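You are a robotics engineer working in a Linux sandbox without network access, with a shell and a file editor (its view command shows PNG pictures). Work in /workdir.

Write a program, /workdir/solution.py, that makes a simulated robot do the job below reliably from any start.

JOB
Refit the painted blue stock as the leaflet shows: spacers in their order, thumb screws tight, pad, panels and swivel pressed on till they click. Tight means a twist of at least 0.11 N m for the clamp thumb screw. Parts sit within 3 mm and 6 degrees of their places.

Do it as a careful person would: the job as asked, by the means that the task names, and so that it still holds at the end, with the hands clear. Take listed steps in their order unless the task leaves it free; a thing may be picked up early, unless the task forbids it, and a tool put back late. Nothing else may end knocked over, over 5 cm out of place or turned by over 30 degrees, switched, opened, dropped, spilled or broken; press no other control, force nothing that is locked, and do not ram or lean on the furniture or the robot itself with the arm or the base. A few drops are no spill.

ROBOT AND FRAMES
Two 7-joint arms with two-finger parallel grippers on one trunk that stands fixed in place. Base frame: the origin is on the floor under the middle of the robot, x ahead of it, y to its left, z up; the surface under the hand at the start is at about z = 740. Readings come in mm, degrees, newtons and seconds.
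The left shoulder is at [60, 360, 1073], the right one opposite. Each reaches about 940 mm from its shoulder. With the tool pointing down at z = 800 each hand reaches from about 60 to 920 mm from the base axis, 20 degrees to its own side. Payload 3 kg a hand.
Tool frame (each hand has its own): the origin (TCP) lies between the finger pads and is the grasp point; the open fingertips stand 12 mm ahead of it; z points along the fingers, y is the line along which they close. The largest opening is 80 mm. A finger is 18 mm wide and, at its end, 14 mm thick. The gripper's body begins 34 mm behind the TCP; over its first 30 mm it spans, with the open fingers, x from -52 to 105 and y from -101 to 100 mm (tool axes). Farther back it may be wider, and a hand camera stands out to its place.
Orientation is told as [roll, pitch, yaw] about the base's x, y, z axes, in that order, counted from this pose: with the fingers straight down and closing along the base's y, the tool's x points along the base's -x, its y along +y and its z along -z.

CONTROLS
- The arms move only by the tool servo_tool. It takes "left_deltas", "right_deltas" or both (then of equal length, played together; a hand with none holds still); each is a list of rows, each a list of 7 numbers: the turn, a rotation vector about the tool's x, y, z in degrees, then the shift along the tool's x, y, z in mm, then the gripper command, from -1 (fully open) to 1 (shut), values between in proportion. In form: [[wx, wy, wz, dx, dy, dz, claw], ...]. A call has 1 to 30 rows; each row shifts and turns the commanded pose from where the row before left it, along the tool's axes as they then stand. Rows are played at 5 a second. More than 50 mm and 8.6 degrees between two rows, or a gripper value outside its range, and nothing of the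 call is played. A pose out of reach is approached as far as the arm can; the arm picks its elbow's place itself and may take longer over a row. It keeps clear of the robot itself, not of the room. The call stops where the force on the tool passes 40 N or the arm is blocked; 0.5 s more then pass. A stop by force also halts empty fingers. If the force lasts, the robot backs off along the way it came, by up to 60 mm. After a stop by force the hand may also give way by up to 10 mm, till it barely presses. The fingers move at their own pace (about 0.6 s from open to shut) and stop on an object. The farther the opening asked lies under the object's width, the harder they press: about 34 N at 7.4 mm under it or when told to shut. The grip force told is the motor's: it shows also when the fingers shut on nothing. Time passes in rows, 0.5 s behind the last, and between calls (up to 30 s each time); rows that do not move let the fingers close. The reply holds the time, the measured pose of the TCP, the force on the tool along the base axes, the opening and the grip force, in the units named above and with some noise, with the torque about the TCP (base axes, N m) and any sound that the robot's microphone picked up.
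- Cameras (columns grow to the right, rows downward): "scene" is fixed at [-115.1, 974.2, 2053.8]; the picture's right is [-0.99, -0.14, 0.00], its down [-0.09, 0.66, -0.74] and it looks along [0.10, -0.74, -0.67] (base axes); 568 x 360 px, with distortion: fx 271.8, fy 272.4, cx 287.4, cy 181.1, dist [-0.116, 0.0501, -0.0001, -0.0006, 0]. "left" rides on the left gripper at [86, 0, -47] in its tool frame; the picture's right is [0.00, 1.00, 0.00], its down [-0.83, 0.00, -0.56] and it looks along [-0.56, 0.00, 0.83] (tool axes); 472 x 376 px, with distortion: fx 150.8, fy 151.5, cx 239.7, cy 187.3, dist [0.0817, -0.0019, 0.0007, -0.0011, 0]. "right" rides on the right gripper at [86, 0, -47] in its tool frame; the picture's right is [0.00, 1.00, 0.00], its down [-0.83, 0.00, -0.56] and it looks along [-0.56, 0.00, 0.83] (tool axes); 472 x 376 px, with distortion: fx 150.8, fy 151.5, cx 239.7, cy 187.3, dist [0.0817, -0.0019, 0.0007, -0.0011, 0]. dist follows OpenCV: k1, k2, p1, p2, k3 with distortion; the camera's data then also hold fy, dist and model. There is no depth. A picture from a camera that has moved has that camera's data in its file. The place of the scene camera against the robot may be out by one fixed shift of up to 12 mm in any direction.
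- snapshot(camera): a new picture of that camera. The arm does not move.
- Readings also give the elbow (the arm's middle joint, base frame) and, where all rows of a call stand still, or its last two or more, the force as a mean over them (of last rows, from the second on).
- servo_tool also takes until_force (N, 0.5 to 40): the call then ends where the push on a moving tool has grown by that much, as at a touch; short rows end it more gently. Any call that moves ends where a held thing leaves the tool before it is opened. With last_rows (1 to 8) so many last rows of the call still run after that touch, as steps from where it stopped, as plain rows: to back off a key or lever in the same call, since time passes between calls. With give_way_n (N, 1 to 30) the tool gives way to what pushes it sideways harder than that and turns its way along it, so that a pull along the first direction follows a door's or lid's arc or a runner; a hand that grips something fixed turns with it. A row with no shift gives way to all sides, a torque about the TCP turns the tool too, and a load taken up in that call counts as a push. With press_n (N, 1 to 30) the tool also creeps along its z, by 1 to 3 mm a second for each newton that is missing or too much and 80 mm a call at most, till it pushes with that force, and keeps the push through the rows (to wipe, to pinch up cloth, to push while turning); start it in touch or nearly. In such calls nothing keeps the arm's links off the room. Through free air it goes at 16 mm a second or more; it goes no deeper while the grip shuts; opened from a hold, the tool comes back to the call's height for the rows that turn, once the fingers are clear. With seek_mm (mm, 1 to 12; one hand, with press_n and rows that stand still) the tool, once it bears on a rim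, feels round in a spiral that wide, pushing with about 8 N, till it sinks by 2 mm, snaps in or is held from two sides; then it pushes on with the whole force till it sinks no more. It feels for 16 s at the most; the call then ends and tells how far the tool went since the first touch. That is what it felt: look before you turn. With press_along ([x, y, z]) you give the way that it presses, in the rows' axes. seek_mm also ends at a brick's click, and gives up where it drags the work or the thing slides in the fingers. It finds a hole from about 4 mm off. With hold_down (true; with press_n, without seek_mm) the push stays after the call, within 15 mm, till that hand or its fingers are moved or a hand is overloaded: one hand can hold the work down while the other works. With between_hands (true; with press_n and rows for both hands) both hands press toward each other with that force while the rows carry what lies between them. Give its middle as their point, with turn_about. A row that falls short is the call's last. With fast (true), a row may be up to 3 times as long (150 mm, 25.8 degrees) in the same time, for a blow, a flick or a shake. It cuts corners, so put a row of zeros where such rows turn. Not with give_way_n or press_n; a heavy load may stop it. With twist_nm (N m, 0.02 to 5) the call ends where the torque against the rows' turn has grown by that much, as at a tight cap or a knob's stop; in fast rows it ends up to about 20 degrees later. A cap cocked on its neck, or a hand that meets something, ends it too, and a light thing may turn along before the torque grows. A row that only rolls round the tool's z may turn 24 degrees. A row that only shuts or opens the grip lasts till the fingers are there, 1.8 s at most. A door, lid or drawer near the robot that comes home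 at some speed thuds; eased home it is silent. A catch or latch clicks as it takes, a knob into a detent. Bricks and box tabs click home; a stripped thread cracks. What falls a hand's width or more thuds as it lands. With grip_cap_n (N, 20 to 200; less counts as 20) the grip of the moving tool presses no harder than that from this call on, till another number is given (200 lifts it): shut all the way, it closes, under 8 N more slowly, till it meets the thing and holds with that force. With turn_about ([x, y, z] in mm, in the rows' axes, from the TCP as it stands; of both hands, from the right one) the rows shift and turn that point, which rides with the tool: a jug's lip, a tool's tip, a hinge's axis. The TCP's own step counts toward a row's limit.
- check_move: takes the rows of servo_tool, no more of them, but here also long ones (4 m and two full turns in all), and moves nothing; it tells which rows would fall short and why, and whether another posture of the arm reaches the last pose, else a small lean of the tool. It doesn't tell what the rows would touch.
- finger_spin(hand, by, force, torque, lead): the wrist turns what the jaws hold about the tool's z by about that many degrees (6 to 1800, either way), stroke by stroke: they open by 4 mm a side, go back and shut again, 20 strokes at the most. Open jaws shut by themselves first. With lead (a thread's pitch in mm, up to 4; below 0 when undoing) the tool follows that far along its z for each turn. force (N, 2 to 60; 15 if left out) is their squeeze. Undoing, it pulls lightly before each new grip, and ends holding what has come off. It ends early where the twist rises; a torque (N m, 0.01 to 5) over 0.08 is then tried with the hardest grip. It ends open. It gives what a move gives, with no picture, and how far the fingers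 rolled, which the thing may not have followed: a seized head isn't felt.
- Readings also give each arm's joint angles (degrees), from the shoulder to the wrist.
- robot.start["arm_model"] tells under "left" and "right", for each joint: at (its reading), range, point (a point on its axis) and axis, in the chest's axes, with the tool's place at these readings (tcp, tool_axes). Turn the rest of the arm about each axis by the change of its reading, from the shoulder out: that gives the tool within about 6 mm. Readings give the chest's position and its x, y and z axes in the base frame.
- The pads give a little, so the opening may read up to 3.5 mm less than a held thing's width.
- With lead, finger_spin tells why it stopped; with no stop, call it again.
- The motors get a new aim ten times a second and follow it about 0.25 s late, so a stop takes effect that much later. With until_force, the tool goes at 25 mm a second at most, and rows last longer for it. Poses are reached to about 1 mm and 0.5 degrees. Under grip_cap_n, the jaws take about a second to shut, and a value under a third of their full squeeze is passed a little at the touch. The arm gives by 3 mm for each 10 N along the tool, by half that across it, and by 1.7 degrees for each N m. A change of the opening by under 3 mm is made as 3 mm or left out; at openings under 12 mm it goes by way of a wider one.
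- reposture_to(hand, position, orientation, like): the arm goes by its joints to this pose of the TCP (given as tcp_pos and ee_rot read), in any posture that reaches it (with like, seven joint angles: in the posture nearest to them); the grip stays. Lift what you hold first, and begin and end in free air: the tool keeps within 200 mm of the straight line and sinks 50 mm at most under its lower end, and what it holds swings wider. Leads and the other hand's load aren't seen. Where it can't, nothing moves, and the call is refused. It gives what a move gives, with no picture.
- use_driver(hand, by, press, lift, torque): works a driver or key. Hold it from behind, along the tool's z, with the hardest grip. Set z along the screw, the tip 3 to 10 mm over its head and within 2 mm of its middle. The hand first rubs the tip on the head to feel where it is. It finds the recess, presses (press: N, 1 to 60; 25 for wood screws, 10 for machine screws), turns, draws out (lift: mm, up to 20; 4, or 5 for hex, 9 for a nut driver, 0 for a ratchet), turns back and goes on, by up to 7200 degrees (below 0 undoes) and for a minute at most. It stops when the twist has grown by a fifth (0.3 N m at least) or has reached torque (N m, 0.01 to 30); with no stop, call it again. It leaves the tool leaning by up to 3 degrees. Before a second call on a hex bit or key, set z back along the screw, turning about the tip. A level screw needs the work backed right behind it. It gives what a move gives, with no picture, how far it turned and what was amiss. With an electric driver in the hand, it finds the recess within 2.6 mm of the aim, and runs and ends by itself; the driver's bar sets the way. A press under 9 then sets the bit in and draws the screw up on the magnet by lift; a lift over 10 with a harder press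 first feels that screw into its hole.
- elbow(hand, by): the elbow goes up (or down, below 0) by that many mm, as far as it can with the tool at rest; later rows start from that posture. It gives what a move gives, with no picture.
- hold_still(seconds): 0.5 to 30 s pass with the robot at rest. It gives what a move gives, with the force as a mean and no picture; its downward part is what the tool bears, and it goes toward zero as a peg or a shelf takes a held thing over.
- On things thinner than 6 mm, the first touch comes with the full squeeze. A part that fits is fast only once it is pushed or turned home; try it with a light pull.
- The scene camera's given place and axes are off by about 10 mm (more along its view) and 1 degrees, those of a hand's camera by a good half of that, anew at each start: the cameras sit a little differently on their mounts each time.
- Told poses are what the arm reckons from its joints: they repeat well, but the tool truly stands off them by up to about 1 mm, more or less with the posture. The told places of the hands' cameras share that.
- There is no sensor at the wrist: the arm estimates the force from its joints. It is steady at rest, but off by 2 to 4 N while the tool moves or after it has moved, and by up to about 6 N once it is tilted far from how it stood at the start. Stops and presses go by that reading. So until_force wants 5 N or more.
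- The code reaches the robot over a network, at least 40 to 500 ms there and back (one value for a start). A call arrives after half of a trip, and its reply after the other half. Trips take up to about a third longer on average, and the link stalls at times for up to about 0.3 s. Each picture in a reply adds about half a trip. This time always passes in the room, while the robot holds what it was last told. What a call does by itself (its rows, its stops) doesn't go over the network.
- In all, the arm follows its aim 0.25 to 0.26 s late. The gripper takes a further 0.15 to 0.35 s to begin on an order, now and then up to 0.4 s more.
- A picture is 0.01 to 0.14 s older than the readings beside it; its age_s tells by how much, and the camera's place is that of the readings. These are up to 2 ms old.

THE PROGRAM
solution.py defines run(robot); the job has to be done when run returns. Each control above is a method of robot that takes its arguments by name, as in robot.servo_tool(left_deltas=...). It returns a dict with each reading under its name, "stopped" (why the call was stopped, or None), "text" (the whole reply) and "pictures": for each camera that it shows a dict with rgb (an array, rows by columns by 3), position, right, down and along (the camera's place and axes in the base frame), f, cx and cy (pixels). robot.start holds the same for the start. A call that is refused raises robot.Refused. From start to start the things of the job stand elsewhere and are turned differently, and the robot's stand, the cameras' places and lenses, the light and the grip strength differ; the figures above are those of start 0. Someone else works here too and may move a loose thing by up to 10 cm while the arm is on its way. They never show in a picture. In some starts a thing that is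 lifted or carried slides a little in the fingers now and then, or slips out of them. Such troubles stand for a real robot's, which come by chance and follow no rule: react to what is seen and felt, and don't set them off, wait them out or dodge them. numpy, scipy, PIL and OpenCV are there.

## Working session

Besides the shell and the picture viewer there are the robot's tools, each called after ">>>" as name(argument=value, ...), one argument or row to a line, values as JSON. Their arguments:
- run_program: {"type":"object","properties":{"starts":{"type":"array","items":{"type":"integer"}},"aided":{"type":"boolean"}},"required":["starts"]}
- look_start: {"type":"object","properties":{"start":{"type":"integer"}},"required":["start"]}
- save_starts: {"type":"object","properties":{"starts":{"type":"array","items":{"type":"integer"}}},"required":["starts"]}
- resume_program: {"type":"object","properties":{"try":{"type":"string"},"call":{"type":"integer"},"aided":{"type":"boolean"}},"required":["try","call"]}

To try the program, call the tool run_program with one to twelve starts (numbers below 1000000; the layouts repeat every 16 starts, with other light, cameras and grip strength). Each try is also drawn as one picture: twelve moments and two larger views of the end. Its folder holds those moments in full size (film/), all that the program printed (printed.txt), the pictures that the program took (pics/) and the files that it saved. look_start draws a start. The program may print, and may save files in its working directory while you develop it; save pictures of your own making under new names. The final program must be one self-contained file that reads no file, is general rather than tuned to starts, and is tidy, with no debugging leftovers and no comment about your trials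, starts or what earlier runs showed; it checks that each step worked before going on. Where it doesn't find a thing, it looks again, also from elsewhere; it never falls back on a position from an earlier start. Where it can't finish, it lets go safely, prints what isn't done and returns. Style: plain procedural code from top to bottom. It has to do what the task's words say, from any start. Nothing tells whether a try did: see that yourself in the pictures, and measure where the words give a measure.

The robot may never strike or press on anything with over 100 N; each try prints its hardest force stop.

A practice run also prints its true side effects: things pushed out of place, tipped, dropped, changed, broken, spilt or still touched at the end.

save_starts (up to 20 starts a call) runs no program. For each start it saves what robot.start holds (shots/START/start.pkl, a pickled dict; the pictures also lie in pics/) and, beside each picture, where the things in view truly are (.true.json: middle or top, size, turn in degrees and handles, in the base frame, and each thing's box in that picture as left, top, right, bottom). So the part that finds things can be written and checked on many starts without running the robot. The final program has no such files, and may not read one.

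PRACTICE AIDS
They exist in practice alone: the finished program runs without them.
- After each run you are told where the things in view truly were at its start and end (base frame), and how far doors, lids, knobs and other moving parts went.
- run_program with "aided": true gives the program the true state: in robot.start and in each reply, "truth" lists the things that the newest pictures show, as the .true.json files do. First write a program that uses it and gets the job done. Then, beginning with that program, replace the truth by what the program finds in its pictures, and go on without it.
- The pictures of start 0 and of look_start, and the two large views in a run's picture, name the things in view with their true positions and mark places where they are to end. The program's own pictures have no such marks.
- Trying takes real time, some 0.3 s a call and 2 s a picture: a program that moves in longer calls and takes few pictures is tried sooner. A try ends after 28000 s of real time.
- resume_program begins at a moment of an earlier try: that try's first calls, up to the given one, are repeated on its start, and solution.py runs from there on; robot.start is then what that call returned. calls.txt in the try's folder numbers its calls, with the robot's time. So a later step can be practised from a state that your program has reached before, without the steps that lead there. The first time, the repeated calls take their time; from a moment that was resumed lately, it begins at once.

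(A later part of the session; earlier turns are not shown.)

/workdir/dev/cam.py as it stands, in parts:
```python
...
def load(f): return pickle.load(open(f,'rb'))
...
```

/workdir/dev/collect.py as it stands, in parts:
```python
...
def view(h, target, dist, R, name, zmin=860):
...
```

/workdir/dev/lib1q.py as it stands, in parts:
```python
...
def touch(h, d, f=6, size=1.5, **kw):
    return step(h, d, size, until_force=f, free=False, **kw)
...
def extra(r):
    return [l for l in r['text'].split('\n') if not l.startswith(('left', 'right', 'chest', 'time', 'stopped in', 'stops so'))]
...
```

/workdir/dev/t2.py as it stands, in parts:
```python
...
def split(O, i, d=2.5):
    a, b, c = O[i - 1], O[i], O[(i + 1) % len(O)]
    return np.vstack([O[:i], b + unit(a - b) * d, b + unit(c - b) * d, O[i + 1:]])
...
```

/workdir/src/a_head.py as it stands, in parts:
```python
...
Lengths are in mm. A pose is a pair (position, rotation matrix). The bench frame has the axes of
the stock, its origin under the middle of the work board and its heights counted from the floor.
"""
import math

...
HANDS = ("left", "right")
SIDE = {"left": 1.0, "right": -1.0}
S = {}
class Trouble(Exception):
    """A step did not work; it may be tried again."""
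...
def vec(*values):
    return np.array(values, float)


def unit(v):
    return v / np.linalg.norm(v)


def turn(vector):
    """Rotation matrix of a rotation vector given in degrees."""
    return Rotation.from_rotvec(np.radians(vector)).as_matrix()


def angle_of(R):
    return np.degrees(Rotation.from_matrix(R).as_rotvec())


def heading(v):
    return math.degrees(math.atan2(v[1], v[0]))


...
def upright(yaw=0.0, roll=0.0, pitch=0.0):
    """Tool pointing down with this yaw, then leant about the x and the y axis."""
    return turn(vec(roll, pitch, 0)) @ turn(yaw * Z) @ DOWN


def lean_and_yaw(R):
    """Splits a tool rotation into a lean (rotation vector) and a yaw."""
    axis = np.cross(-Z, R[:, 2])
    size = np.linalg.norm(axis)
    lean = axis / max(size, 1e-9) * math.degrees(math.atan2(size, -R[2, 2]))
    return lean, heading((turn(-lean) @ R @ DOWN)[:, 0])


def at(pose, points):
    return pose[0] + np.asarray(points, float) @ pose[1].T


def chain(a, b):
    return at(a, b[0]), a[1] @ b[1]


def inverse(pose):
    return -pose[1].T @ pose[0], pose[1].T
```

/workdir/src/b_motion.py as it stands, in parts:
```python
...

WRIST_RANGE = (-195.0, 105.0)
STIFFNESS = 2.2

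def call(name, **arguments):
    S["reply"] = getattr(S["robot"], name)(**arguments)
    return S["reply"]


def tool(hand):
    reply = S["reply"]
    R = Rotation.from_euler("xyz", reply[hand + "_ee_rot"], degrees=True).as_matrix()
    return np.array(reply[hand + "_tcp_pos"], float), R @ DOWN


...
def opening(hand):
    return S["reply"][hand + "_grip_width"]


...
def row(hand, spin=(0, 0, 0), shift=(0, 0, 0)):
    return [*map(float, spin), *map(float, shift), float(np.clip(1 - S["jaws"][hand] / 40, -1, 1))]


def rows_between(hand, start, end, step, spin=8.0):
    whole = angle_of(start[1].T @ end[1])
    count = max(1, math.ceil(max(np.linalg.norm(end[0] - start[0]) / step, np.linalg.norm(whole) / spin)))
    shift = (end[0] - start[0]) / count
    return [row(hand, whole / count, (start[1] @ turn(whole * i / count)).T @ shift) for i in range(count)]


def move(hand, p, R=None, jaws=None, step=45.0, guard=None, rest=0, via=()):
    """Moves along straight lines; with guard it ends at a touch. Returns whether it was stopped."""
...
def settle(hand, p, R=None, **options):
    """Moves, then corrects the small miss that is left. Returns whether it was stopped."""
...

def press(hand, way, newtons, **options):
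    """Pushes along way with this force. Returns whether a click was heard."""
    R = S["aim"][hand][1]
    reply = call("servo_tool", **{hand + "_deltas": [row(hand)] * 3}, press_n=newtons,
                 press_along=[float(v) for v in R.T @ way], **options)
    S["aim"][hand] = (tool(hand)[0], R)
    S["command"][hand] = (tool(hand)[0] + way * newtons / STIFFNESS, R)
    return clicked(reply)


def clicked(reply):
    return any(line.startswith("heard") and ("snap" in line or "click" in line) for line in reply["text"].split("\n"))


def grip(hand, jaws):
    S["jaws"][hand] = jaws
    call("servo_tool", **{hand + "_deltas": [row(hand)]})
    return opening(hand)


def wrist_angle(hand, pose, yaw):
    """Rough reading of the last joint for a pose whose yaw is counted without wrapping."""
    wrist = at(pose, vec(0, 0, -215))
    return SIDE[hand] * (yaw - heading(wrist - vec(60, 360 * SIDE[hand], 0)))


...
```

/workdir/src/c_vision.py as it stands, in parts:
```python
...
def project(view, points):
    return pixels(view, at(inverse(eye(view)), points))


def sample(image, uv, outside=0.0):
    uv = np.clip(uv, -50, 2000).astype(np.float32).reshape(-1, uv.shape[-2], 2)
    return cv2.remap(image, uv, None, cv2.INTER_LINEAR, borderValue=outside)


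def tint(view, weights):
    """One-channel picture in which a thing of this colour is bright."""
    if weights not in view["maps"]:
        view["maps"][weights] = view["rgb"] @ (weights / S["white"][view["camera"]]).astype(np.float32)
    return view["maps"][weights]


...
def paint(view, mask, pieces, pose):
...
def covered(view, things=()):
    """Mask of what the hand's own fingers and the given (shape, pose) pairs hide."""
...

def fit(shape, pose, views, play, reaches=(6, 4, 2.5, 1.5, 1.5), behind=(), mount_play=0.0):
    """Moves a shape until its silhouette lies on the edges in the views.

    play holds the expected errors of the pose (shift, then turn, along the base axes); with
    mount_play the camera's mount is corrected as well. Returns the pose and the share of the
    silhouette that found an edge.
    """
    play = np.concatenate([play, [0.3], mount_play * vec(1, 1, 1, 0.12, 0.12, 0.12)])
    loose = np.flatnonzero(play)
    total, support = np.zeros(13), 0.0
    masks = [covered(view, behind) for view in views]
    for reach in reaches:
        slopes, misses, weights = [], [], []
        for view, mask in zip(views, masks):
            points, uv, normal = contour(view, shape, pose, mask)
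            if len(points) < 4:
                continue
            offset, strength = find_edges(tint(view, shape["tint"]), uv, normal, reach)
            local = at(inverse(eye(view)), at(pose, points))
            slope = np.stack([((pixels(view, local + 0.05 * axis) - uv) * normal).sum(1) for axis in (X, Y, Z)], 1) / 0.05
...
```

```bash
cd /workdir; cut -c1-330 runs/029_start5/printed.txt | tail -22; echo; cut -c1-260 runs/030_start5/printed.txt | grep -i -B1 -A1 heard | head -30; grep -l "pad7" runs/0*/solution.py | tail -2
```

```text
[ 18.   35.5 839.9]
move left to [ 18.   35.5 821.9] at [ 17.8  36.  836.7] rot [0. 0. 0.] F [-0.3, 1.0, 3.0] w 25.3 row 5 (left hand): TOUCH
   TRUTH  screw [-138.  429.  766.] yaw -131.0 tilt 90; screw [ 20.  36. 823.] yaw -15.0 tilt 2; butt stock [ 48.  72. 785.] yaw -91.0 tilt 0
move left to [ 19.2  35.5 821.9] at [ 19.1  35.4 828. ] rot [0. 0. 0.] F [0.0, 1.5, 1.7] w 25.3 row 9 (left hand): TOUCH
   TRUTH  screw [-138.  429.  766.] yaw -131.0 tilt 90; screw [ 22.  36. 814.] yaw -15.0 tilt 0; butt stock [ 49.  71. 785.] yaw -91.0 tilt 0
   TRUTH s7 screw [-138.  429.  766.] yaw -131.0 tilt 90; screw [ 22.  36. 814.] yaw -15.0 tilt 0; butt stock [ 49.  71. 785.] yaw -91.0 tilt 0
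   TRUTH s8 screw [-138.  429.  766.] yaw -131.0 tilt 90; screw [ 22.  36. 814.] yaw -15.0 tilt 0; butt stock [ 49.  71. 785.] yaw -91.0 tilt 0
   TRUTH s10 screw [-138.  429.  766.] yaw -131.0 tilt 90; screw [ 22.  36. 814.] yaw -15.0 tilt 0; butt stock [ 49.  71. 785.] yaw -91.0 tilt 0
[-34.5, 58.4, 74.1, 100.9, -60.3, 71.0, -33.3]
   TRUTH s11 screw [-138.  429.  766.] yaw -131.0 tilt 90; screw [ 22.  36. 814.] yaw -15.0 tilt 0; butt stock [ 49.  71. 785.] yaw -91.0 tilt 0
      NOTE ['fingers rolled: 720.0', 'strokes: 6']
None [ 20.3  36.1 828.7] [0.6, -0.2, -90.3] 40.7 [0.01, 0.07, -0.07] 148.5
   TRUTH  screw [-138.  429.  766.] yaw -131.0 tilt 90; screw [ 20.  37. 812.] yaw -15.0 tilt 0; butt stock [ 47.  72. 785.] yaw -91.0 tilt 0
      NOTE ['fingers rolled: 720.0', 'strokes: 6']
None [ 19.5  37.4 828.6] [1.5, -0.1, -91.2] 40.7 [0.07, -0.04, -0.06] 201.2
   TRUTH  screw [-138.  429.  766.] yaw -131.0 tilt 90; screw [ 20.  38. 810.] yaw -16.0 tilt 0; butt stock [ 47.  73. 785.] yaw -92.0 tilt 0
      NOTE ['fingers rolled: 720.0', 'strokes: 6']
None [ 17.6  37.  828.8] [2.3, 0.4, -91.3] 40.7 [0.05, 0.03, -0.01] 255.5
   TRUTH  screw [-138.  429.  766.] yaw -131.0 tilt 90; screw [ 18.  38. 808.] yaw -16.0 tilt 0; butt stock [ 45.  72. 785.] yaw -92.0 tilt 0
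      NOTE ['fingers rolled: 2.0', 'strokes: 2', 'stopped: the twist at the wrist rose to the torque asked for']
the twist at the wrist rose to the torque asked for [ 17.4  36.8 828.8] [1.7, 0.4, -93.9] 39.6 [0.18, -0.03, -0.13] 268.4
   TRUTH  screw [-138.  429.  766.] yaw -131.0 tilt 90; screw [ 18.  37. 808.] yaw -17.0 tilt 0; butt stock [ 45.  72. 785.] yaw -93.0 tilt 0

   TRUTH  carbon [ 70.  25. 806.] yaw 90.0 tilt 0
      NOTE ['heard: snap']
press left 28 None at [ 69.9  24.3 825.7] moved [-0.1  0.1 -1. ] rot [ 0.  -0.1  0.1] F [-8.8, 4.9, 26.1] w 0.0 t 33.7 None
--
   TRUTH  swivel [ 78. -72. 815.] yaw -79.0 tilt 0
      NOTE ['heard: snap']
press left 12 None at [ 77.6 -70.9 818.3] moved [-0.2  0.3 -1. ] rot [-0.1 -0.2 -0.1] F [-3.8, 3.0, 9.5] w 12.7 t 72.2 None
--
   TRUTH  rubber [ 71. 171. 807.] yaw -90.0 tilt 0
      NOTE ['heard: snap']
press left 20 None at [ 70.  169.5 828.8] moved [-0.3 -0.2 -1. ] rot [ 0.1 -0.2 -0.1] F [-6.1, 0.6, 16.8] w 0.0 t 148.9 None
runs/022_start5/solution.py
runs/024_start5/solution.py
```

```bash
cd /workdir; cp -r src src_v1; python3 - <<'E'
import re
s=open('src/b_motion.py').read()
s=s[:s.index('def wrist_angle')]
s=s.replace('''WRIST_RANGE = (-195.0, 105.0)
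''','')
s=s.replace('''    S["reply"] = getattr(S["robot"], name)(**arguments)
    return S["reply"]
''','''    S["reply"] = getattr(S["robot"], name)(**arguments)
    S["clicks"] += any(line.startswith("heard") and ("snap" in line or "click" in line)
                       for line in S["reply"]["text"].split("\\n"))
    return S["reply"]
''')
s=s[:s.index('def press')]+'''def press(hand, way, newtons, **options):
    R = S["aim"][hand][1]
    call("servo_tool", **{hand + "_deltas": [row(hand)] * 3}, press_n=newtons,
         press_along=[float(v) for v in R.T @ way], **options)
    S["aim"][hand] = (tool(hand)[0], R)
    S["command"][hand] = (tool(hand)[0] + way * newtons / STIFFNESS, R)


def shift_both(left, right, step=3.0):
    count = max(1, math.ceil(max(np.linalg.norm(left), np.linalg.norm(right)) / step))
    rows = {}
    for hand, by in zip(HANDS, (left, right)):
        p, R = S["command"][hand]
        rows[hand + "_deltas"] = [row(hand, shift=R.T @ by / count)] * count + [row(hand)] * 2
        S["command"][hand] = S["aim"][hand] = (p + by, R)
    if call("servo_tool", **rows)["stopped"]:
        raise Trouble("the two hands were stopped")


def grip(hand, jaws):
    S["jaws"][hand] = jaws
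    call("servo_tool", **{hand + "_deltas": [row(hand)]})
    return opening(hand)
'''
open('src/b_motion.py','w').write(s)

s=open('src/c_vision.py').read()
s=s[:s.index('# ---------------------------------------------------------------- shapes')] if '---- shapes' in s else s
s=s.replace('''def tint(view, weights):
    """One-channel picture in which a thing of this colour is bright."""
    if weights not in view["maps"]:
        view["maps"][weights] = view["rgb"] @ (weights / S["white"][view["camera"]]).astype(np.float32)
    return view["maps"][weights]
''','''def tint(view, mixes):
    """One-channel picture in which a thing of this colour is bright."""
    if mixes not in view["maps"]:
        colours, table = view["rgb"] / S["white"][view["camera"]], np.array(mixes)
        view["maps"][mixes] = (colours @ table[:, :3].T + table[:, 3]).min(2).astype(np.float32)
    return view["maps"][mixes]
''')
s=s.replace('def fit(shape, pose, views, play, reaches=(6, 4, 2.5, 1.5, 1.5), behind=(), mount_play=0.0):','def fit(shape, pose, views, masks, play, reaches=(6, 4, 2.5, 1.5, 1.5), mount_play=0.0):')
s=s.replace('''    masks = [covered(view, behind) for view in views]
''','')
open('src/c_vision.py','w').write(s)
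E
cat > src/d_shapes.py <<'E'


# ---------------------------------------------------------------- shapes
# A part's axes are those of the stock once the part is seated. Its "tint" is the least of some mixes of
# red, green, blue and a constant, the colours taken against the board's beige; in it the part is bright.
# A grip is a closing axis, a place for the TCP, the width there and a cost.

def box(x, y, z):
    return np.array([(a, b, c) for a in x for b in y for c in z], float)


def skin(x, y, z, spacing):
    """Points on the faces of a box."""
    grids = [np.linspace(low, high, math.ceil((high - low) / spacing) + 1) for low, high in (x, y, z)]
    points = box(*grids)
    return points[(np.isin(points[:, 0], x) | np.isin(points[:, 1], y) | np.isin(points[:, 2], z))]


def slab(length, width, radius, layers):
    """Convex body over a rounded rectangle; layers are pairs of height and inset."""
    arc = np.radians(np.linspace(0, 90, 5))
    return np.vstack([np.c_[sx * (length / 2 - radius + (radius - inset) * np.cos(arc)),
                            sy * (width / 2 - radius + (radius - inset) * np.sin(arc)), np.full(5, z)]
                      for z, inset in layers for sx in (-1, 1) for sy in (-1, 1)])


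def rod(start, end, radius):
    start, end = vec(*start), vec(*end)
    way = unit(end - start)
    across = unit(np.cross(way, X if abs(way[0]) < 0.7 else Y))
    ring = [radius * turn(way * angle) @ across for angle in range(0, 360, 24)]
    return np.vstack([start + ring, end + ring])


def prism(corners, low, high):
    return np.array([(x, y, z) for x, y in corners for z in (low, high)], float)


def shape_of(pieces, tint, contrast=0.15, unseen=(), **more):
    points = np.vstack([*pieces, *unseen])
    return dict(pieces=pieces, tint=tint, contrast=contrast, points=points,
                hull=skin(*zip(points.min(0), points.max(0)), 9), **more)


TABLE, BOARD, AXIS, TOP = 740.0, 752.0, 785.0, 804.0
COOL = ((-1.05, 0.0, 0.85, 0.0),)
DARK = ((-1.05, 0.0, 0.42, 0.21), (0.9, 0.0, -0.7, 0.03))
STEEL = ((-1.05, 0.0, 0.85, 0.0), (0.9, 0.0, -0.7, 0.1))
ON_EDGE = turn(90 * X)

OUTLINE = np.array([
    (68.4, -166.7), (-64.9, -166.9), (-64.8, -142.2), (-45.1, -138.8), (-45.1, -10.5), (-61.6, -6.9), (-60.3, 30.3),
    (-56.1, 33.7), (-25.2, 29.6), (-7.4, 40.7), (-4.9, 48.9), (-6.4, 64.9), (-12.5, 70.9), (-46.4, 85.1),
    (-67.3, 114.5), (-68.5, 166.6), (-36.2, 166.4), (-33.3, 137.7), (-6.3, 123.5), (56.1, 128.0), (61.7, 123.4),
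    (59.1, 68.7), (47.5, 41.8)])
BUTT, COMB, ROD_TIPS, ROD_MIDDLE = -167.5, -45.7, -205.0, 1.8
STOCK = shape_of(
    [prism(OUTLINE[list(corners)], -19, 19) for corners in
     ((0, 1, 2, 3), (0, 3, 4, 8, 9, 22), (4, 5, 6, 7, 8), (9, 10, 11, 12, 18, 19, 20, 21, 22), (12, 13, 14, 17, 18),
      (14, 15, 16, 17))] + [rod((ROD_MIDDLE + x, BUTT, 0), (ROD_MIDDLE + x, ROD_TIPS, 0), 3) for x in (-37.5, 37.5)],
    COOL, 0.25, outline=np.c_[OUTLINE, np.full(len(OUTLINE), 18.5)])


def plate(width, layers, tint, contrast, colour, seat, home):
    grips = [(Y, (x, 0, 20), width - 0.8, abs(x) / 3) for x in (0, -20, 20)]
    return shape_of([slab(134, 38.5, 15, layers) @ ON_EDGE], tint, contrast, kind="plate", colour=colour, grips=grips,
                    angles=(0, 0), spins=[turn(180 * Y)], seat=(ROD_MIDDLE, seat, 0), clear=-25 * Y, thickness=width,
                    home=(9, home, 771.5))


def thumb_screw(y):
    pieces = [slab(25.6, 25.6, 12.8, ((-5.8, 0), (3.8, 0), (5.8, 2))),
              rod((0, 0, -6), (0, 0, -14), 6.2), rod((0, 0, -14), (0, 0, -30.8), 2.7)]
    return shape_of(pieces, DARK, kind="screw", colour="dark", angles=(-8, 53), seat=(-25.7, y, 35.7), clear=5.5 * Z,
                    grips=[(turn(yaw * Z) @ Y, (0, 0, 0), 25.5, 0) for yaw in range(0, 180, 30)],
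                    spins=[turn(yaw * Z) for yaw in range(30, 360, 30)], rest=turn(-67 * Y))


SPACER = ((-3.8, 0), (3.8, 0))
SPACERS = ("white spacer", "grey spacer", "orange spacer")
SCREWS = ("first thumb screw", "second thumb screw")
PARTS = {
    SPACERS[0]: plate(8, SPACER, ((-0.4, 0.0, 0.9, 0.0),), 0.15, "white", BUTT - 4, -407),
    SPACERS[1]: plate(8, SPACER, COOL, 0.1, "grey", BUTT - 12, -302),
    SPACERS[2]: plate(8, SPACER, ((1.05, -0.96, -0.25, 0.0),), 0.15, "orange", BUTT - 20, -354.5),
    "recoil pad": plate(25.5, ((-12.6, 0), (8.6, 0), (12.6, 3)), DARK, 0.15, "dark", BUTT - 37, -460.5),
    "cheek rest": shape_of(
        [np.vstack([box((x,), (-59.5, 59.5), (-z, z)) for x, z in ((16, 17.7), (0, 17.7), (-12.3, 11.5), (-14.5, 2))]),
         rod((16, -39, 0), (63.3, -39, 0), 3.9), rod((16, 39, 0), (63.3, 39, 0), 3.9)],
        COOL, unseen=[box((0, 16), (-59, 59), (-19, 19))], kind="cheek", colour="blue", angles=(0, 0),
        grips=[(X, (0.75, y, 4), 30.6, abs(y) / 3) for y in (0, -15, 15)],
        spins=[turn(180 * X)], seat=(COMB - 16, -74.5, 0), clear=-35 * X),
    SCREWS[0]: thumb_screw(-35.5),
    SCREWS[1]: thumb_screw(-113.5),
    "rubber panel": shape_of(
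        [slab(58, 38, 12, ((0, 3), (3, 0), (9, 0), (12.2, 3)))], DARK, unseen=[box((-20, 20), (-3, 3), (-8,))],
        kind="panel", colour="dark", angles=(-30, 30), grips=[(X, (0, 0, 12), 56.5, 0), (Y, (0, 0, 12), 37, 3)],
        spins=[turn(180 * Z)], seat=(24.0, 98.4, 19), clear=3.5 * Z),
    "carbon panel": shape_of(
        [slab(32, 110, 7.5, ((3.5, 0), (7.8, 0), (9.2, 1.5)))], DARK,
        unseen=[box((-3, 3), (-38, 38), (-8,)), box((-16, 16), (-55, 55), (0,))], kind="panel", colour="dark",
        angles=(-23, 23), grips=[(X, (0, y, 11.5), 31, abs(y) / 6) for y in (0, -15, 15, -30, 30)],
        spins=[turn(180 * Z)], seat=(24.3, -47.5, 19), clear=3.5 * Z),
    "swivel": shape_of(
        [rod((0, 0, 5), (0, 0, 7.2), 7), rod((0, -14.5, 25), (0, 14.5, 25), 1.9)], STEEL, 0.1,
        unseen=[rod((0, 0, -15.5), (0, 0, 5), 5), box((-2, 2), (-19, 19), (12, 22))], kind="swivel", colour="grey",
        angles=(0, 0), grips=[(X, (0, 0, 8.5), 12.8, 0)], spins=[turn(180 * Z)], seat=(32.3, -144.4, 25.5), clear=0 * Z,
        home=(-157, 202.5, 779.5))}

WORK_BOARD = box((-200, 108), (-502, 356), (TABLE, BOARD))
FIXTURES = [box((-172, -142), (182, 337), (BOARD, 772)), box((-72, -21), (266, 288), (BOARD, 764)),
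            box((43, 64), (227, 328), (BOARD, 764)), box((-111, -99), (-393, -291), (BOARD, 764))]
FIXTURES += [box((-36, 54), (y - 13, y + 13), (BOARD, 764)) for y in (-302, -354.5, -407)]
PEGS = [rod((x, y, BOARD), (x, y, 788), 7.5)
        for x, y in ((-70, 14), (-77, 152), (-53, 174), (34, 133), (70, 97), (73, -140))]
NEIGHBOUR = [box((14, 330), (376, 700), (TABLE, 753)), box((60, 330), (425, 700), (TABLE, 800)),
             box((200, 330), (385, 700), (TABLE, 920))]
LEAFLET = [box((8 * i, 260), (-222, 222), (TABLE, TABLE + 11 * i + 6)) for i in range(25)]

GRIPPER_ROW = 335
CAMERA, SIGHT = vec(86, 0, -47), vec(-0.562, 0, 0.827)
FINGER = np.vstack([skin((-9, 9), (0, 14), (-3, 12.5), 4.7), skin((-10, 10), (0, 21), (-15, -9), 7),
                    skin((-13, 13), (0, 33), (-35, -25), 9)])
HAND_BODY = np.vstack([skin((-31, 31), (-101, 101), (-70, -34), 10), skin((-54, -25), (-17, 17), (-80, -45), 10),
                       skin((31, 108), (-18, 18), (-83, -33), 10), skin((-45, 45), (-90, 50), (-230, -110), 25)])


def finger_pieces(jaws):
    """The fingers as the hand's camera sees them."""
    tip = box((-9, 9), (0, 14), (-12, 12.5))
    link = np.vstack([box((-10, 10), (0, 17), (-8,)), box((-16, 16), (0, 45), (-35,))])
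    return [(piece + Y * jaws / 2) * vec(1, side, 1) for piece in (tip, link) for side in (-1, 1)]


def hand_points(*openings):
    fingers = np.vstack([FINGER + Y * jaws / 2 for jaws in openings])
    return np.vstack([fingers, fingers * vec(1, -1, 1), HAND_BODY])
E
python3 - <<'E'
import numpy as np
from scipy.spatial.transform import Rotation as R
T=R.from_rotvec([np.pi/2,0,0]).as_matrix()
print(np.array([0,0,12.6])@T)
E
cat dev/shapes.py | head -60; python3 -c "
import pickle;print(pickle.load(open('/workdir/dev/par_pad.pkl','rb')))" | head -c 600
```

```text
[0.00000000e+00 1.26000000e+01 2.79776202e-15]
def box(x, y, z):
    return np.array([(a, b, c) for a in x for b in y for c in z], float)
def slab(length, width, radius, layers):
    """Convex body over a rounded rectangle; layers are pairs of height and inset."""
    arc = np.radians(np.linspace(0, 90, 5))
    corners = [np.c_[sx * (length / 2 - radius + (radius - inset) * np.cos(arc)),
                     sy * (width / 2 - radius + (radius - inset) * np.sin(arc)), np.full(5, z)]
               for z, inset in layers for sx in (-1, 1) for sy in (-1, 1)]
    return np.vstack(corners)
def rod(start, end, radius):
    start, end = vec(*start), vec(*end)
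    way = unit(end - start)
    u = unit(np.cross(way, X if abs(way[0]) < 0.7 else Y))
    ring = [radius * turn(way * angle) @ u for angle in range(0, 360, 24)]
    return np.vstack([start + ring, end + ring])
ON_EDGE = turn(-90 * X).T
DARK = (-1.0, 0.0, 0.5); STEEL = (-1.0, 0.0, 1.0)
def mk(pieces, tint=DARK, contrast=0.15): return dict(pieces=pieces, tint=tint, contrast=contrast)
PAR = dict(
 orange=dict(L=135, H=39, r=14, t=8),
 pad=dict(L=135, H=39, r=14, t=26, c=4, i=3),
 cheek=dict(L=120, H=38, x1=0, h2=13, x2=-11, h3=5, x3=-16, r=4, tip=63, zp=0),
 screw=dict(R=12.8, c=1, t=6, rh=6, zh=13, rs=2.5, zs=31),
 carbon=dict(L=110, W=32, r=7, t=9, c=2, i=2),
 rubber=dict(L=58, W=38, r=12, t=12, c=5, i=4),
 swivel=dict(R=7, h=7, w=17, z0=2, z1=18, w2=11, z2=25, r=2))
def build(n, p):
    g = type('P', (), p)
    if n == 'orange': return mk([slab(g.L, g.H, g.r, ((-g.t / 2, 0), (g.t / 2, 0))) @ ON_EDGE], (1.0, -1.0, -0.3), 0.1)
    if n == 'pad': return mk([slab(g.L, g.H, g.r, ((-g.t / 2, g.i), (-g.t / 2 + g.c, 0), (g.t / 2, 0))) @ ON_EDGE])
    if n == 'cheek':
        body = np.vstack([box((x,), (-g.L / 2, g.L / 2), (-h, h)) for x, h in ((16, g.H / 2), (g.x1, g.H / 2), (g.x2, g.h2), (g.x3, g.h3))])
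        return mk([body] + [rod((16, y, g.zp), (g.tip, y, g.zp), g.r) for y in (-39, 39)], STEEL, 0.15)
    if n == 'screw': return mk([slab(2 * g.R, 2 * g.R, g.R, ((-g.t, 0), (g.t - g.c, 0), (g.t, g.c))), rod((0, 0, -6), (0, 0, -g.zh), g.rh), rod((0, 0, -13), (0, 0, -g.zs), g.rs)])
    if n == 'carbon': return mk([slab(g.W, g.L, g.r, ((-g.t / 2, 0), (g.t / 2 - g.c, 0), (g.t / 2, g.i)))] + [rod((0, y, -4.5), (0, y, -12.5), 2.5) for y in (-35, 35)])
    if n == 'rubber': return mk([slab(g.L, g.W, g.r, ((-g.t / 2, 0), (g.t / 2 - g.c, 0), (g.t / 2, g.i)))] + [rod((x, 0, -6), (x, 0, -14), 2.5) for x in (-17, 17)])
    if n == 'swivel':
        loop = [(0, -g.w, g.z0), (0, -g.w, g.z1), (0, -g.w2, g.z2), (0, g.w2, g.z2), (0, g.w, g.z1), (0, g.w, g.z0)]
        return mk([rod((0, 0, -7), (0, 0, g.h), g.R)] + [rod(a, b, g.r) for a, b in zip(loop, loop[1:] + loop[:1])], STEEL, 0.1)
({'L': 133.5, 'H': 38.75, 'r': 14.5, 't': 25.0, 'c': 4, 'i': 3}, [{'s': 1, 'pat': 'rack', 'pose': (array([ 583.52837197, -268.34342046,  771.38698366]), array([[ 0.999975  ,  0.00235548,  0.00666659],
       [-0.00239951,  0.99997531,  0.00660407],
       [-0.00665087, -0.0066199 ,  0.99995597]])), 'sup': np.float64(0.7263715075710896), 'truth': {'name': 'black recoil pad', 'centre': [585.0, -268.0, 771.0], 'size': [135.0, 39.0, 26.0], 'yaw': 0.0, 'tilt': 90, 'foot_top_z': [752.0, 791.0]}}, {'s': 2, 'pat': 'rack', 'pose': (array([ 635.33918017, -319.00406873,  772.08403433]), array([[ 9.999982
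```

```bash
cd /workdir; sed -i 's/((-12.6, 0), (8.6, 0), (12.6, 3))/((-12.6, 3), (-8.6, 0), (12.6, 0))/' src/d_shapes.py
cat > src/e_scene.py <<'E'


# ---------------------------------------------------------------- finding things in pictures

CORNER, EXTENT = vec(-330, -660), vec(780, 1280)
TABLE_FRONT, TABLE_END = -240.0, -578.0
GOOD = 0.27


def bench(p, R=np.eye(3)):
    """Pose in the base frame of a pose in the bench frame."""
    return chain(S["bench"], (np.asarray(p, float), R))


def on_bench(points):
    return at(inverse(S["bench"]), points)


def seat(name):
    return chain(S["stock"], (vec(*PARTS[name]["seat"]), np.eye(3)))


def grid(height, cell):
    """Points of a level grid over the bench; its rows run along y."""
    rows, columns = np.indices((EXTENT[::-1] / cell).astype(int))
    return np.dstack([CORNER[0] + cell * columns, CORNER[1] + cell * rows, np.full(rows.shape, height)])


def floor_under(p):
    x, y, _ = on_bench(p)
    low, high = WORK_BOARD.min(0), WORK_BOARD.max(0)
    return BOARD if low[0] < x < high[0] and low[1] < y < high[1] else TABLE


def likeness(view, colour):
    """How much each pixel looks like this colour, from 0 to 1."""
    if colour not in view["maps"]:
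        red, green, blue = np.moveaxis(view["rgb"] / S["white"][view["camera"]], -1, 0)
        warmth = (red - blue) / (red + blue + 0.1)
        ramps = {"blue": [(-warmth - 0.15) / 0.15],
                 "dark": [(0.9 - red) / 0.2, (0.01 - warmth) / 0.06, (warmth + 0.4) / 0.1],
                 "grey": [(0.0 - warmth) / 0.06, (warmth + 0.4) / 0.1, (1.3 - red) / 0.2],
                 "white": [(blue - 0.9) / 0.2, (0.01 - warmth) / 0.04, (warmth + 0.3) / 0.1],
                 "paper": [(0.11 - warmth) / 0.08],
                 "orange": [((red - green) / (red + green + 0.1) - 0.17) / 0.08]}[colour]
        view["maps"][colour] = np.prod(np.clip(ramps, 0, 1), axis=0).astype(np.float32)
    return view["maps"][colour]


def laid_out(view, colour, plane, mask):
    """A colour's likeness on the points of a plane, and where the picture shows them."""
    uv = project(view, plane)
    seen = sample(mask, uv, 1) == 0
    return sample(likeness(view, colour), uv) * seen, seen


def match(image, pieces, turns, cell):
    """For each cell, the best agreement of the image with the pieces' footprint, and the index of its turn."""
    size = int((np.linalg.norm(np.vstack(pieces), axis=1).max() + 16) / cell)
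    scores = []
    for R in turns:
        inside = np.zeros((2 * size + 1, 2 * size + 1), np.uint8)
        for piece in pieces:
            hull = cv2.convexHull(((piece @ R.T)[:, :2] / cell + size).astype(np.float32))
            cv2.fillConvexPoly(inside, np.round(hull * 8).astype(np.int32), 1, shift=3)
        distance = cv2.distanceTransform(1 - inside, cv2.DIST_L2, 3) * cell
        ring = (distance > 6) & (distance < 15)
        kernel = (inside / inside.sum() - 0.8 * ring / ring.sum()).astype(np.float32)
        scores.append(cv2.filter2D(image.astype(np.float32), -1, kernel, borderType=cv2.BORDER_CONSTANT))
    return np.max(scores, 0), np.argmax(scores, 0)


def spot_stock(views):
    """Rough pose of the stock from pictures of the whole table, and how well it matched."""
    plane = grid(TOP - 8, 4.0) + 560 * X
    turns = [turn(yaw * Z) for yaw in range(-30, 31, 5)]
    best = (None, 0.0)
    for view in views:
        score, which = match(laid_out(view, "blue", plane, covered(view))[0], STOCK["pieces"][:-2], turns, 4.0)
        cell = np.unravel_index(score.argmax(), score.shape)
        if score[cell] > best[1]:
            best = (vec(*plane[cell][:2], AXIS), turns[which[cell]]), score[cell]
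    return best


def board_colour(views):
    strip = at(S["bench"], box(np.arange(-195, -85, 5), np.arange(-490, 350, 5), (BOARD,)))
    colours = []
    for view in views:
        uv = project(view, strip)
        colours.append(sample(view["rgb"], uv)[0][sample(covered(view), uv, 1)[0] == 0])
    return np.median(np.vstack(colours), axis=0)


def spot_leaflet(views):
    """Pose of the middle of the leaning leaflet's foot, and how well it matched."""
    plane = grid(TABLE, 4.0)
    paper, seen = np.sum([laid_out(view, "paper", at(S["bench"], plane), covered(view, standing()))
                          for view in views], axis=0)
    turns = [turn(yaw * Z) for yaw in np.arange(-27, 27.1, 1.5)]
    score, which = match(paper / np.maximum(seen, 1) * (plane[..., 0] > 116), [box((-4, 20), (-210, 210), (0,))], turns, 4.0)
    score *= (plane[..., 0] < 280) & (abs(plane[..., 1] + 50) < 220)
    cell = np.unravel_index(score.argmax(), score.shape)
    return bench(vec(plane[cell][0] - 12, plane[cell][1], 0), turns[which[cell]]), score[cell]


def on_stock(name, pose):
    """Whether a part in this pose is on its way into its seat, or in it."""
    x, y, z = at(inverse(seat(name)), pose[0])
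    return {"plate": abs(x) < 6 and -36 < y < 4 and abs(z) < 6, "cheek": -42 < x < 4 and abs(y) < 5 and abs(z) < 8,
            }.get(PARTS[name]["kind"], math.hypot(x, y) < 4 and -4 < z < 9)


def standing(*left_out):
    """The stock, its pegs and all parts that lie somewhere, as (shape, pose) pairs."""
    parts = [(PARTS[name], pose) for name, pose in S["poses"].items() if name not in left_out]
    return [(STOCK, S["stock"]), (dict(pieces=PEGS), S["bench"]), *parts]


def masks_for(name, pose, views):
    """What hides a part or could be taken for it. The stock does neither to a part that sits on its top."""
    things = standing(name)[int(pose[0][2] > TOP - 4):]
    return [covered(view, things) for view in views]


def resting_turns(name):
    """Ways in which a part may lie: the turns to match from above, and the tilts to try with each."""
    kind = PARTS[name]["kind"]
    if kind == "screw":
        return [np.eye(3)], [turn(yaw * Z) @ turn(80 * Y) for yaw in range(0, 360, 40)]
    tilts = {"cheek": [(0, 0, 0), (0, 0, 180)],
             "panel": [(0, 0, 0), (20, 0, 0), (-20, 0, 0), (0, 20, 0), (0, -20, 0)]}.get(kind, [(0, 0, 0)])
    return [turn(yaw * Z) for yaw in range(0, 180, 12)], [turn(vec(*tilt)) for tilt in tilts]


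def candidates(name, views, count):
    """Likely poses of a part, from matching its footprint with each picture laid onto the bench."""
    shape, turns = PARTS[name], resting_turns(name)[0]
    plane = grid(765.0, 3.0)
    x, y = plane[..., 0], plane[..., 1]
    leaflet = at(inverse(S["leaflet"]), at(S["bench"], plane))
    bare = (x > TABLE_FRONT) & (y > TABLE_END) & (y < 480) & ((y < 415) | (x < 50)) & (x < 260)
    bare &= (leaflet[..., 0] < 10) | (abs(leaflet[..., 1]) > 215)
    found = []
    for view in views:
        camera = on_bench(eye(view)[0])
        steep = np.linalg.norm(plane - camera, axis=2) < 1.5 * (camera[2] - 765) + 30
        image = laid_out(view, shape["colour"], at(S["bench"], plane), covered(view, standing(name)))[0] * bare
        score, which = match(image, shape["pieces"][:1], turns, 3.0)
        for cell in map(tuple, np.argwhere((score > 0.3) & (score == cv2.dilate(score, np.ones((11, 11), np.uint8))) & steep)):
            ray = plane[cell] - camera
            height = floor_under(at(S["bench"], plane[cell])) + (19 if shape["kind"] in ("cheek", "plate") else 12)
            found.append((score[cell], bench(camera + ray * (height - camera[2]) / ray[2], turns[which[cell]])))
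    poses = []
    for _, pose in sorted(found, key=lambda entry: -entry[0]):
        if all(np.linalg.norm(pose[0] - known[0]) > 18 for known in poses):
            poses.append(pose)
    return poses[:count]


def agreement(shape, pose, views, masks):
    """Share of the silhouette that has the part's colour, less what spills over round it; None if it is hidden."""
    inside, around = [], []
    for view, hidden in zip(views, masks):
        body = paint(view, np.zeros_like(hidden), shape["pieces"][:1], pose)
        whole = paint(view, body.copy(), shape["pieces"][1:], pose)
        ring = cv2.dilate(whole, np.ones((9, 9), np.uint8)) > cv2.dilate(whole, np.ones((5, 5), np.uint8))
        inside.append(likeness(view, shape["colour"])[(hidden == 0) & (body > 0)])
        around.append(likeness(view, shape["colour"])[(hidden == 0) & ring])
    inside, around = np.concatenate(inside), np.concatenate(around)
    return inside.mean() - 0.7 * around.mean() if min(len(inside), len(around)) > 30 else None


def best_fit(name, guesses, views):
    """Fits a part from each guess. Returns the best pose and its score."""
    shape = PARTS[name]
    near = sorted(views, key=lambda view: np.linalg.norm(eye(view)[0] - guesses[0][0]))[:3]
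    masks = masks_for(name, guesses[0], near)
    play = vec(6, 6, 5, 15, 15, 15) if shape["kind"] in ("screw", "panel") else vec(6, 6, 2, 1.5, 1.5, 8)
    rough = sorted((fit(shape, guess, near, masks, play, (7, 5, 4, 2.5)) for guess in guesses), key=lambda r: -r[1])
    fine = [fit(shape, pose, near, masks, play, (3, 2, 1.5)) for pose, _ in rough[:3]]
    return max(((pose, support * (agreement(shape, pose, near, masks) or 0)) for pose, support in fine), key=lambda r: r[1])


def recognise(name, views, count=4):
    """The best pose for a part anywhere in these pictures, and its score."""
    tilts = resting_turns(name)[1]
    results = [best_fit(name, [(p, R @ tilt) for tilt in tilts], views) for p, R in candidates(name, views, count)]
    return max(results, key=lambda result: result[1], default=(None, 0.0))
E
cat > src/f_plan.py <<'E'


# ---------------------------------------------------------------- keeping clear

CELL = 2.0
LOOSE_TOP = 791.0
WRIST_RANGE = (-195.0, 100.0)
REACH, STEEPEST = 800.0, 54.0
BUTT_ZONE = box((-200, 125), (-268, -160), (BOARD,))
COMB_ZONE = box((-240, -40), (-150, 0), (BOARD,))


def enter(heights, piece):
    """Raises a height map to the top of a convex piece given in the bench frame."""
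    hull = cv2.convexHull(((piece[:, :2] - CORNER) / CELL).astype(np.float32))
    layer = cv2.fillConvexPoly(np.zeros_like(heights), np.round(hull * 8).astype(np.int32), piece[:, 2].max(), shift=3)
    np.maximum(heights, layer, out=heights)


def height_map(*left_out):
    heights = np.full((EXTENT[::-1] / CELL).astype(int), TABLE, np.float32)
    fixed = [(dict(pieces=[WORK_BOARD, *FIXTURES, *NEIGHBOUR]), S["bench"]), (dict(pieces=LEAFLET), S["leaflet"])]
    for shape, pose in fixed + standing(*left_out):
        for piece in shape["pieces"]:
            enter(heights, on_bench(at(pose, piece)))
    return heights


def widened(heights, margin):
    size = 2 * round(margin / CELL) + 1
    return cv2.dilate(heights, cv2.getStructuringElement(cv2.MORPH_ELLIPSE, (size, size)))


def margin_maps(*left_out):
    """Height maps from roomy to tight, each with the cost of needing it."""
    heights = height_map(*left_out)
    return [(widened(heights, 8), 0.0), (widened(heights, 4), 3.0), (heights, 10.0)]


def under(heights, pose, points):
    """The map's values under points that ride on a pose, and the points' own heights."""
    local = at(chain(inverse(S["bench"]), pose), points)
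    cells = np.clip(np.round((local[:, :2] - CORNER) / CELL), 0, EXTENT / CELL - 1).astype(int)
    return heights[cells[:, 1], cells[:, 0]], local[:, 2]


def clearance(heights, pose, points):
    below, own = under(heights, pose, points)
    return (own - below).min()


def from_shoulder(hand, pose):
    return at(pose, vec(0, 0, -215)) - vec(60, 360 * SIDE[hand], 1073)


def wrist_angle(hand, pose, yaw):
    """Rough reading of the last joint for a pose whose yaw is counted without wrapping."""
    return SIDE[hand] * (yaw - heading(from_shoulder(hand, pose)))


def unwrapped_yaw(hand, pose, near=np.mean(WRIST_RANGE)):
    yaw = lean_and_yaw(pose[1])[1]
    return min((yaw - 360, yaw, yaw + 360), key=lambda y: abs(wrist_angle(hand, pose, y) - near))


def strain(hand, pose):
    """Cost of a tool pose for the arm: infinite where it is likely out of reach."""
    lean = math.degrees(math.acos(np.clip(-pose[1][2, 2], -1, 1)))
    reach = np.linalg.norm(from_shoulder(hand, pose))
    if lean > STEEPEST or reach > REACH:
        return math.inf
    wrist = wrist_angle(hand, pose, unwrapped_yaw(hand, pose))
    spare = min(wrist - WRIST_RANGE[0], WRIST_RANGE[1] - wrist)
    return lean / 12 + max(0, reach - 760) / 10 + max(0, 60 - spare) / 15 if spare > 0 else math.inf


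def awkwardness(maps, hand, pose, points):
    """Cost of a tool pose among the things on the bench: infinite where the hand does not fit."""
    cost = strain(hand, pose)
    if cost == math.inf or clearance(maps[-1][0], pose, points) < 0.7:
        return math.inf
    return cost + next(extra for heights, extra in maps if clearance(heights, pose, points) >= 0.7)


def route(hand, start, yaw, end):
    """Poses from start, whose unwrapped yaw is given, to end, with the wrist turning its free way."""
    turned = unwrapped_yaw(hand, end) - yaw
    leans = lean_and_yaw(start[1])[0], lean_and_yaw(end[1])[0]
    count = max(1, math.ceil(abs(turned) / 40))
    return [(start[0] + share * (end[0] - start[0]),
             upright(yaw + share * turned, *(leans[0] + share * (leans[1] - leans[0]))[:2]))
            for share in np.arange(count + 1) / count]


def present_yaw(hand):
    return unwrapped_yaw(hand, S["command"][hand], S["reply"][hand + "_joint angles"][6])


def free_height(hand, poses, jaws):
    """Height of the TCP at which the hand and its load pass over everything along these poses."""
    heights = np.maximum(widened(height_map(), 14), LOOSE_TOP)
    points = hand_points(jaws, S["jaws"][hand])
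    if hand in S["held"]:
        name, held = S["held"][hand][:2]
        points = np.vstack([points, at(held, PARTS[name]["hull"])])
    between = list(poses)
    for a, b in zip(poses, poses[1:]):
        count = math.ceil(np.linalg.norm(b[0] - a[0]) / 20) + 3
        between += [(a[0] + (b[0] - a[0]) * i / count, turn(angle_of(b[1] @ a[1].T) * i / count) @ a[1]) for i in range(count)]
    return max(pose[0][2] + 12 - clearance(heights, pose, points) for pose in between)


def raised(pose, height):
    return vec(*pose[0][:2], max(pose[0][2], height)), pose[1]


def reachable(hand, poses):
    """Asks the robot whether the arm can visit these poses in turn, coming from above."""
    path, yaw = [S["command"][hand]], present_yaw(hand)
    for pose in poses:
        path += route(hand, raised(path[-1], 860), yaw, raised(pose, 860)) + [pose]
        yaw = unwrapped_yaw(hand, pose)
    rows = [r for a, b in zip(path, path[1:]) for r in rows_between(hand, a, b, 300.0, 60.0)]
    return S["robot"].check_move(**{hand + "_deltas": rows[:30]})["text"].startswith("every row")


def travel(hand, p, R, jaws=None):
    """Goes through the free air over the bench to a pose, or to the lowest safe place above it."""
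    end = (np.asarray(p, float), R)
    jaws = S["jaws"][hand] if jaws is None else jaws
    pace = 25.0 if hand in S["held"] else 45.0
    across = route(hand, S["command"][hand], present_yaw(hand), end)
    height = free_height(hand, across, jaws)
    across, end = [raised(pose, height) for pose in across], raised(end, free_height(hand, [end], jaws))
    stopped = across[0][0][2] > tool(hand)[0][2] + 2 and move(hand, across[0][0], S["command"][hand][1], step=pace)
    stopped = stopped or move(hand, across[-1][0], R, jaws, pace, via=across[1:-1])
    if not stopped and np.linalg.norm(tool(hand)[0] - end[0]) > 2:
        stopped = move(hand, *end, step=pace)
    if stopped:
        raise Trouble("the %s arm was stopped on its way" % hand)
    if np.linalg.norm(tool(hand)[0] - end[0]) > 4 or np.linalg.norm(angle_of(R.T @ tool(hand)[1])) > 3:
        raise Trouble("the %s arm does not reach" % hand)


def lower(hand, p, R, jaws=None):
    """Travels to above a pose and sinks to it, ready to stop at a touch."""
    travel(hand, p, R, jaws)
    if settle(hand, p, R, guard=9, step=5):
        raise Trouble("the %s hand met something on its way down" % hand)


def park(hand):
    if abs(tool(hand)[0][1] - 500 * SIDE[hand]) > 5 or tool(hand)[0][2] < 980:
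        travel(hand, vec(450, 500 * SIDE[hand], 1000), upright())


# ---------------------------------------------------------------- choosing grips

def twins(name, pose):
    """The poses in which a symmetric part looks the same."""
    return [pose] + [(pose[0], pose[1] @ spin) for spin in PARTS[name]["spins"]]


def grasps(name):
    """Ways to hold a part: the tool's pose in the part's axes, the hand's points, a cost, and whether it suits the seat."""
    shape = PARTS[name]
    if "grasps" not in shape:
        shape["grasps"] = []
        cants = (0, -7, 7, -14, 14) if shape["kind"] == "panel" else (0,)
        for across, centre, width, cost in shape["grips"]:
            jaws = min(width + (19 if shape["kind"] in ("plate", "cheek") else 14), 80)
            points = hand_points(jaws, width)
            for side, angle, cant, back in itertools.product((1, -1), np.arange(-180, 180, 7.5), cants, (-2, 0, 2, 4)):
                y = side * across
                z = turn(-angle * y) @ -Z
                R = np.c_[np.cross(y, z), y, z] @ turn(cant * X)
                pose = (centre - back * R[:, 2], R)
                shallow = back + width / 2 * math.sin(math.radians(abs(cant)))
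                if shallow <= 4 and (shape["kind"] == "screw" or abs(angle) <= 45) and \
                        at(inverse(pose), shape["points"])[:, 2].min() > -31:
                    shape["grasps"].append(dict(
                        pose=pose, width=width, jaws=jaws, points=points, cant=cant,
                        cost=cost + abs(back) + abs(cant) / 2 + (0 if shape["kind"] == "screw" else abs(angle) / 6),
                        final=shape["angles"][0] <= angle <= shape["angles"][1] and abs(cant) < 10))
    return shape["grasps"]


def ranked(maps, hand, pose, choices, extra=lambda grasp: 0.0):
    """The grasps that can be taken on a part in this pose, as (cost, grasp), the cheapest first."""
    costs = []
    for grasp in choices:
        tool_pose = chain(pose, grasp["pose"])
        if abs(tool_pose[1][2, 1]) < 0.5 and tool_pose[1][2, 2] < -0.5:
            cost = grasp["cost"] + awkwardness(maps, hand, tool_pose, grasp["points"])
            costs.append((cost + extra(grasp) if cost < math.inf else cost, grasp))
    return sorted((entry for entry in costs if entry[0] < math.inf), key=lambda entry: entry[0])


def deliveries(maps, hand, name, grip_pose, points):
    """For a part held thus, the tool poses that put it into its seat, as (cost, pose), the cheapest first."""
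    costs = []
    for p, R in twins(name, seat(name))[:1 if PARTS[name]["kind"] in ("plate", "cheek") else None]:
        tool_pose = chain((p, R), grip_pose)
        letting_go = tool_pose[0] + S["stock"][1] @ PARTS[name]["clear"], tool_pose[1]
        costs.append((awkwardness(maps, hand, letting_go, points), tool_pose))
    return sorted((entry for entry in costs if entry[0] < math.inf), key=lambda entry: entry[0])


def final_grasps(maps, hand, name):
    """The grasps with which a part can be put into its seat, each with the best tool pose there."""
    found = [(grasp, deliveries(maps, hand, name, grasp["pose"], grasp["points"])) for grasp in grasps(name) if grasp["final"]]
    return [dict(grasp, cost=grasp["cost"] + ways[0][0], delivery=ways[0][1]) for grasp, ways in found if ways]


def direct_grasp(hand, name, *ignored):
    maps, pose = margin_maps(name, *ignored), S["poses"][name]
    for cost, grasp in ranked(maps, hand, pose, final_grasps(maps, hand, name))[:12]:
        if reachable(hand, [chain(pose, grasp["pose"]), grasp["delivery"]]):
            return grasp
    return None


def free_floor(heights, name):
    """For each cell, how far it is from anything but bare board outside the zones where the hands have yet to work."""
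    taken = heights.copy()
    for zone in zones_to_keep(name):
        enter(taken, zone + Z)
    return cv2.distanceTransform((taken == BOARD).astype(np.uint8), cv2.DIST_L2, 3) * CELL


def zones_to_keep(name):
    butt = [BUTT_ZONE] if "recoil pad" not in S["done"] else []
    return butt + ([COMB_ZONE] if name != "cheek rest" and SCREWS[1] not in S["done"] else [])


def relocation(hand, name, away=0.0, *ignored):
    """A grasp and a free place on the board from which the part can be taken straight to its seat."""
    shape, pose = PARTS[name], S["poses"][name]
    maps = margin_maps(name, *ignored)
    first = [dict(grasp, cost=cost) for cost, grasp in ranked(maps, hand, pose, grasps(name))[:60]]
    second, floor = final_grasps(maps, hand, name), free_floor(maps[-1][0], name)
    rest = shape.get("rest", np.eye(3))
    height = BOARD - (shape["points"] @ rest.T)[:, 2].min()
    places = []
    for x, y, yaw in itertools.product(range(-180, 100, 20), range(-480, 350, 25), range(0, 360, 45)):
        place = bench(vec(x, y, height), turn(yaw * Z) @ rest)
        distance = np.linalg.norm(place[0] - pose[0])
        if distance >= away and under(floor, place, shape["hull"])[0].min() > 8:
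            places.append(((distance + np.linalg.norm(place[0] - seat(name)[0])) / 80, place))
    plans = []
    for cost, place in sorted(places, key=lambda entry: entry[0])[:300 if first else 0]:
        onward = ranked(maps, hand, place, second)
        for there, grasp in ranked(maps, hand, place, first)[:1] if onward else ():
            plans.append((cost + there + onward[0][0], grasp, place))
        if len(plans) >= 40:
            break
    for _, grasp, place in sorted(plans, key=lambda plan: plan[0])[:12]:
        if reachable(hand, [chain(pose, grasp["pose"]), chain(place, grasp["pose"])]):
            return grasp, place
    return None
E
sed -i 's/^import math$/import itertools\nimport math/; /minimum_filter1d/d' src/a_head.py
sed -i 's/its origin under the middle of the work board and its heights counted from the floor./its origin on the floor under the place where the stock is first found./; s/^the stock, its origin/the stock and its origin/' src/a_head.py; head -8 src/a_head.py
```

```text
"""Refits the blue butt stock: spacers, pad, cheek rest, thumb screws, panels and swivel.

Lengths are in mm. A pose is a pair (position, rotation matrix). The bench frame has the axes of
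the stock and its origin on the floor under the place where the stock is first found.
"""
import itertools
import math
```

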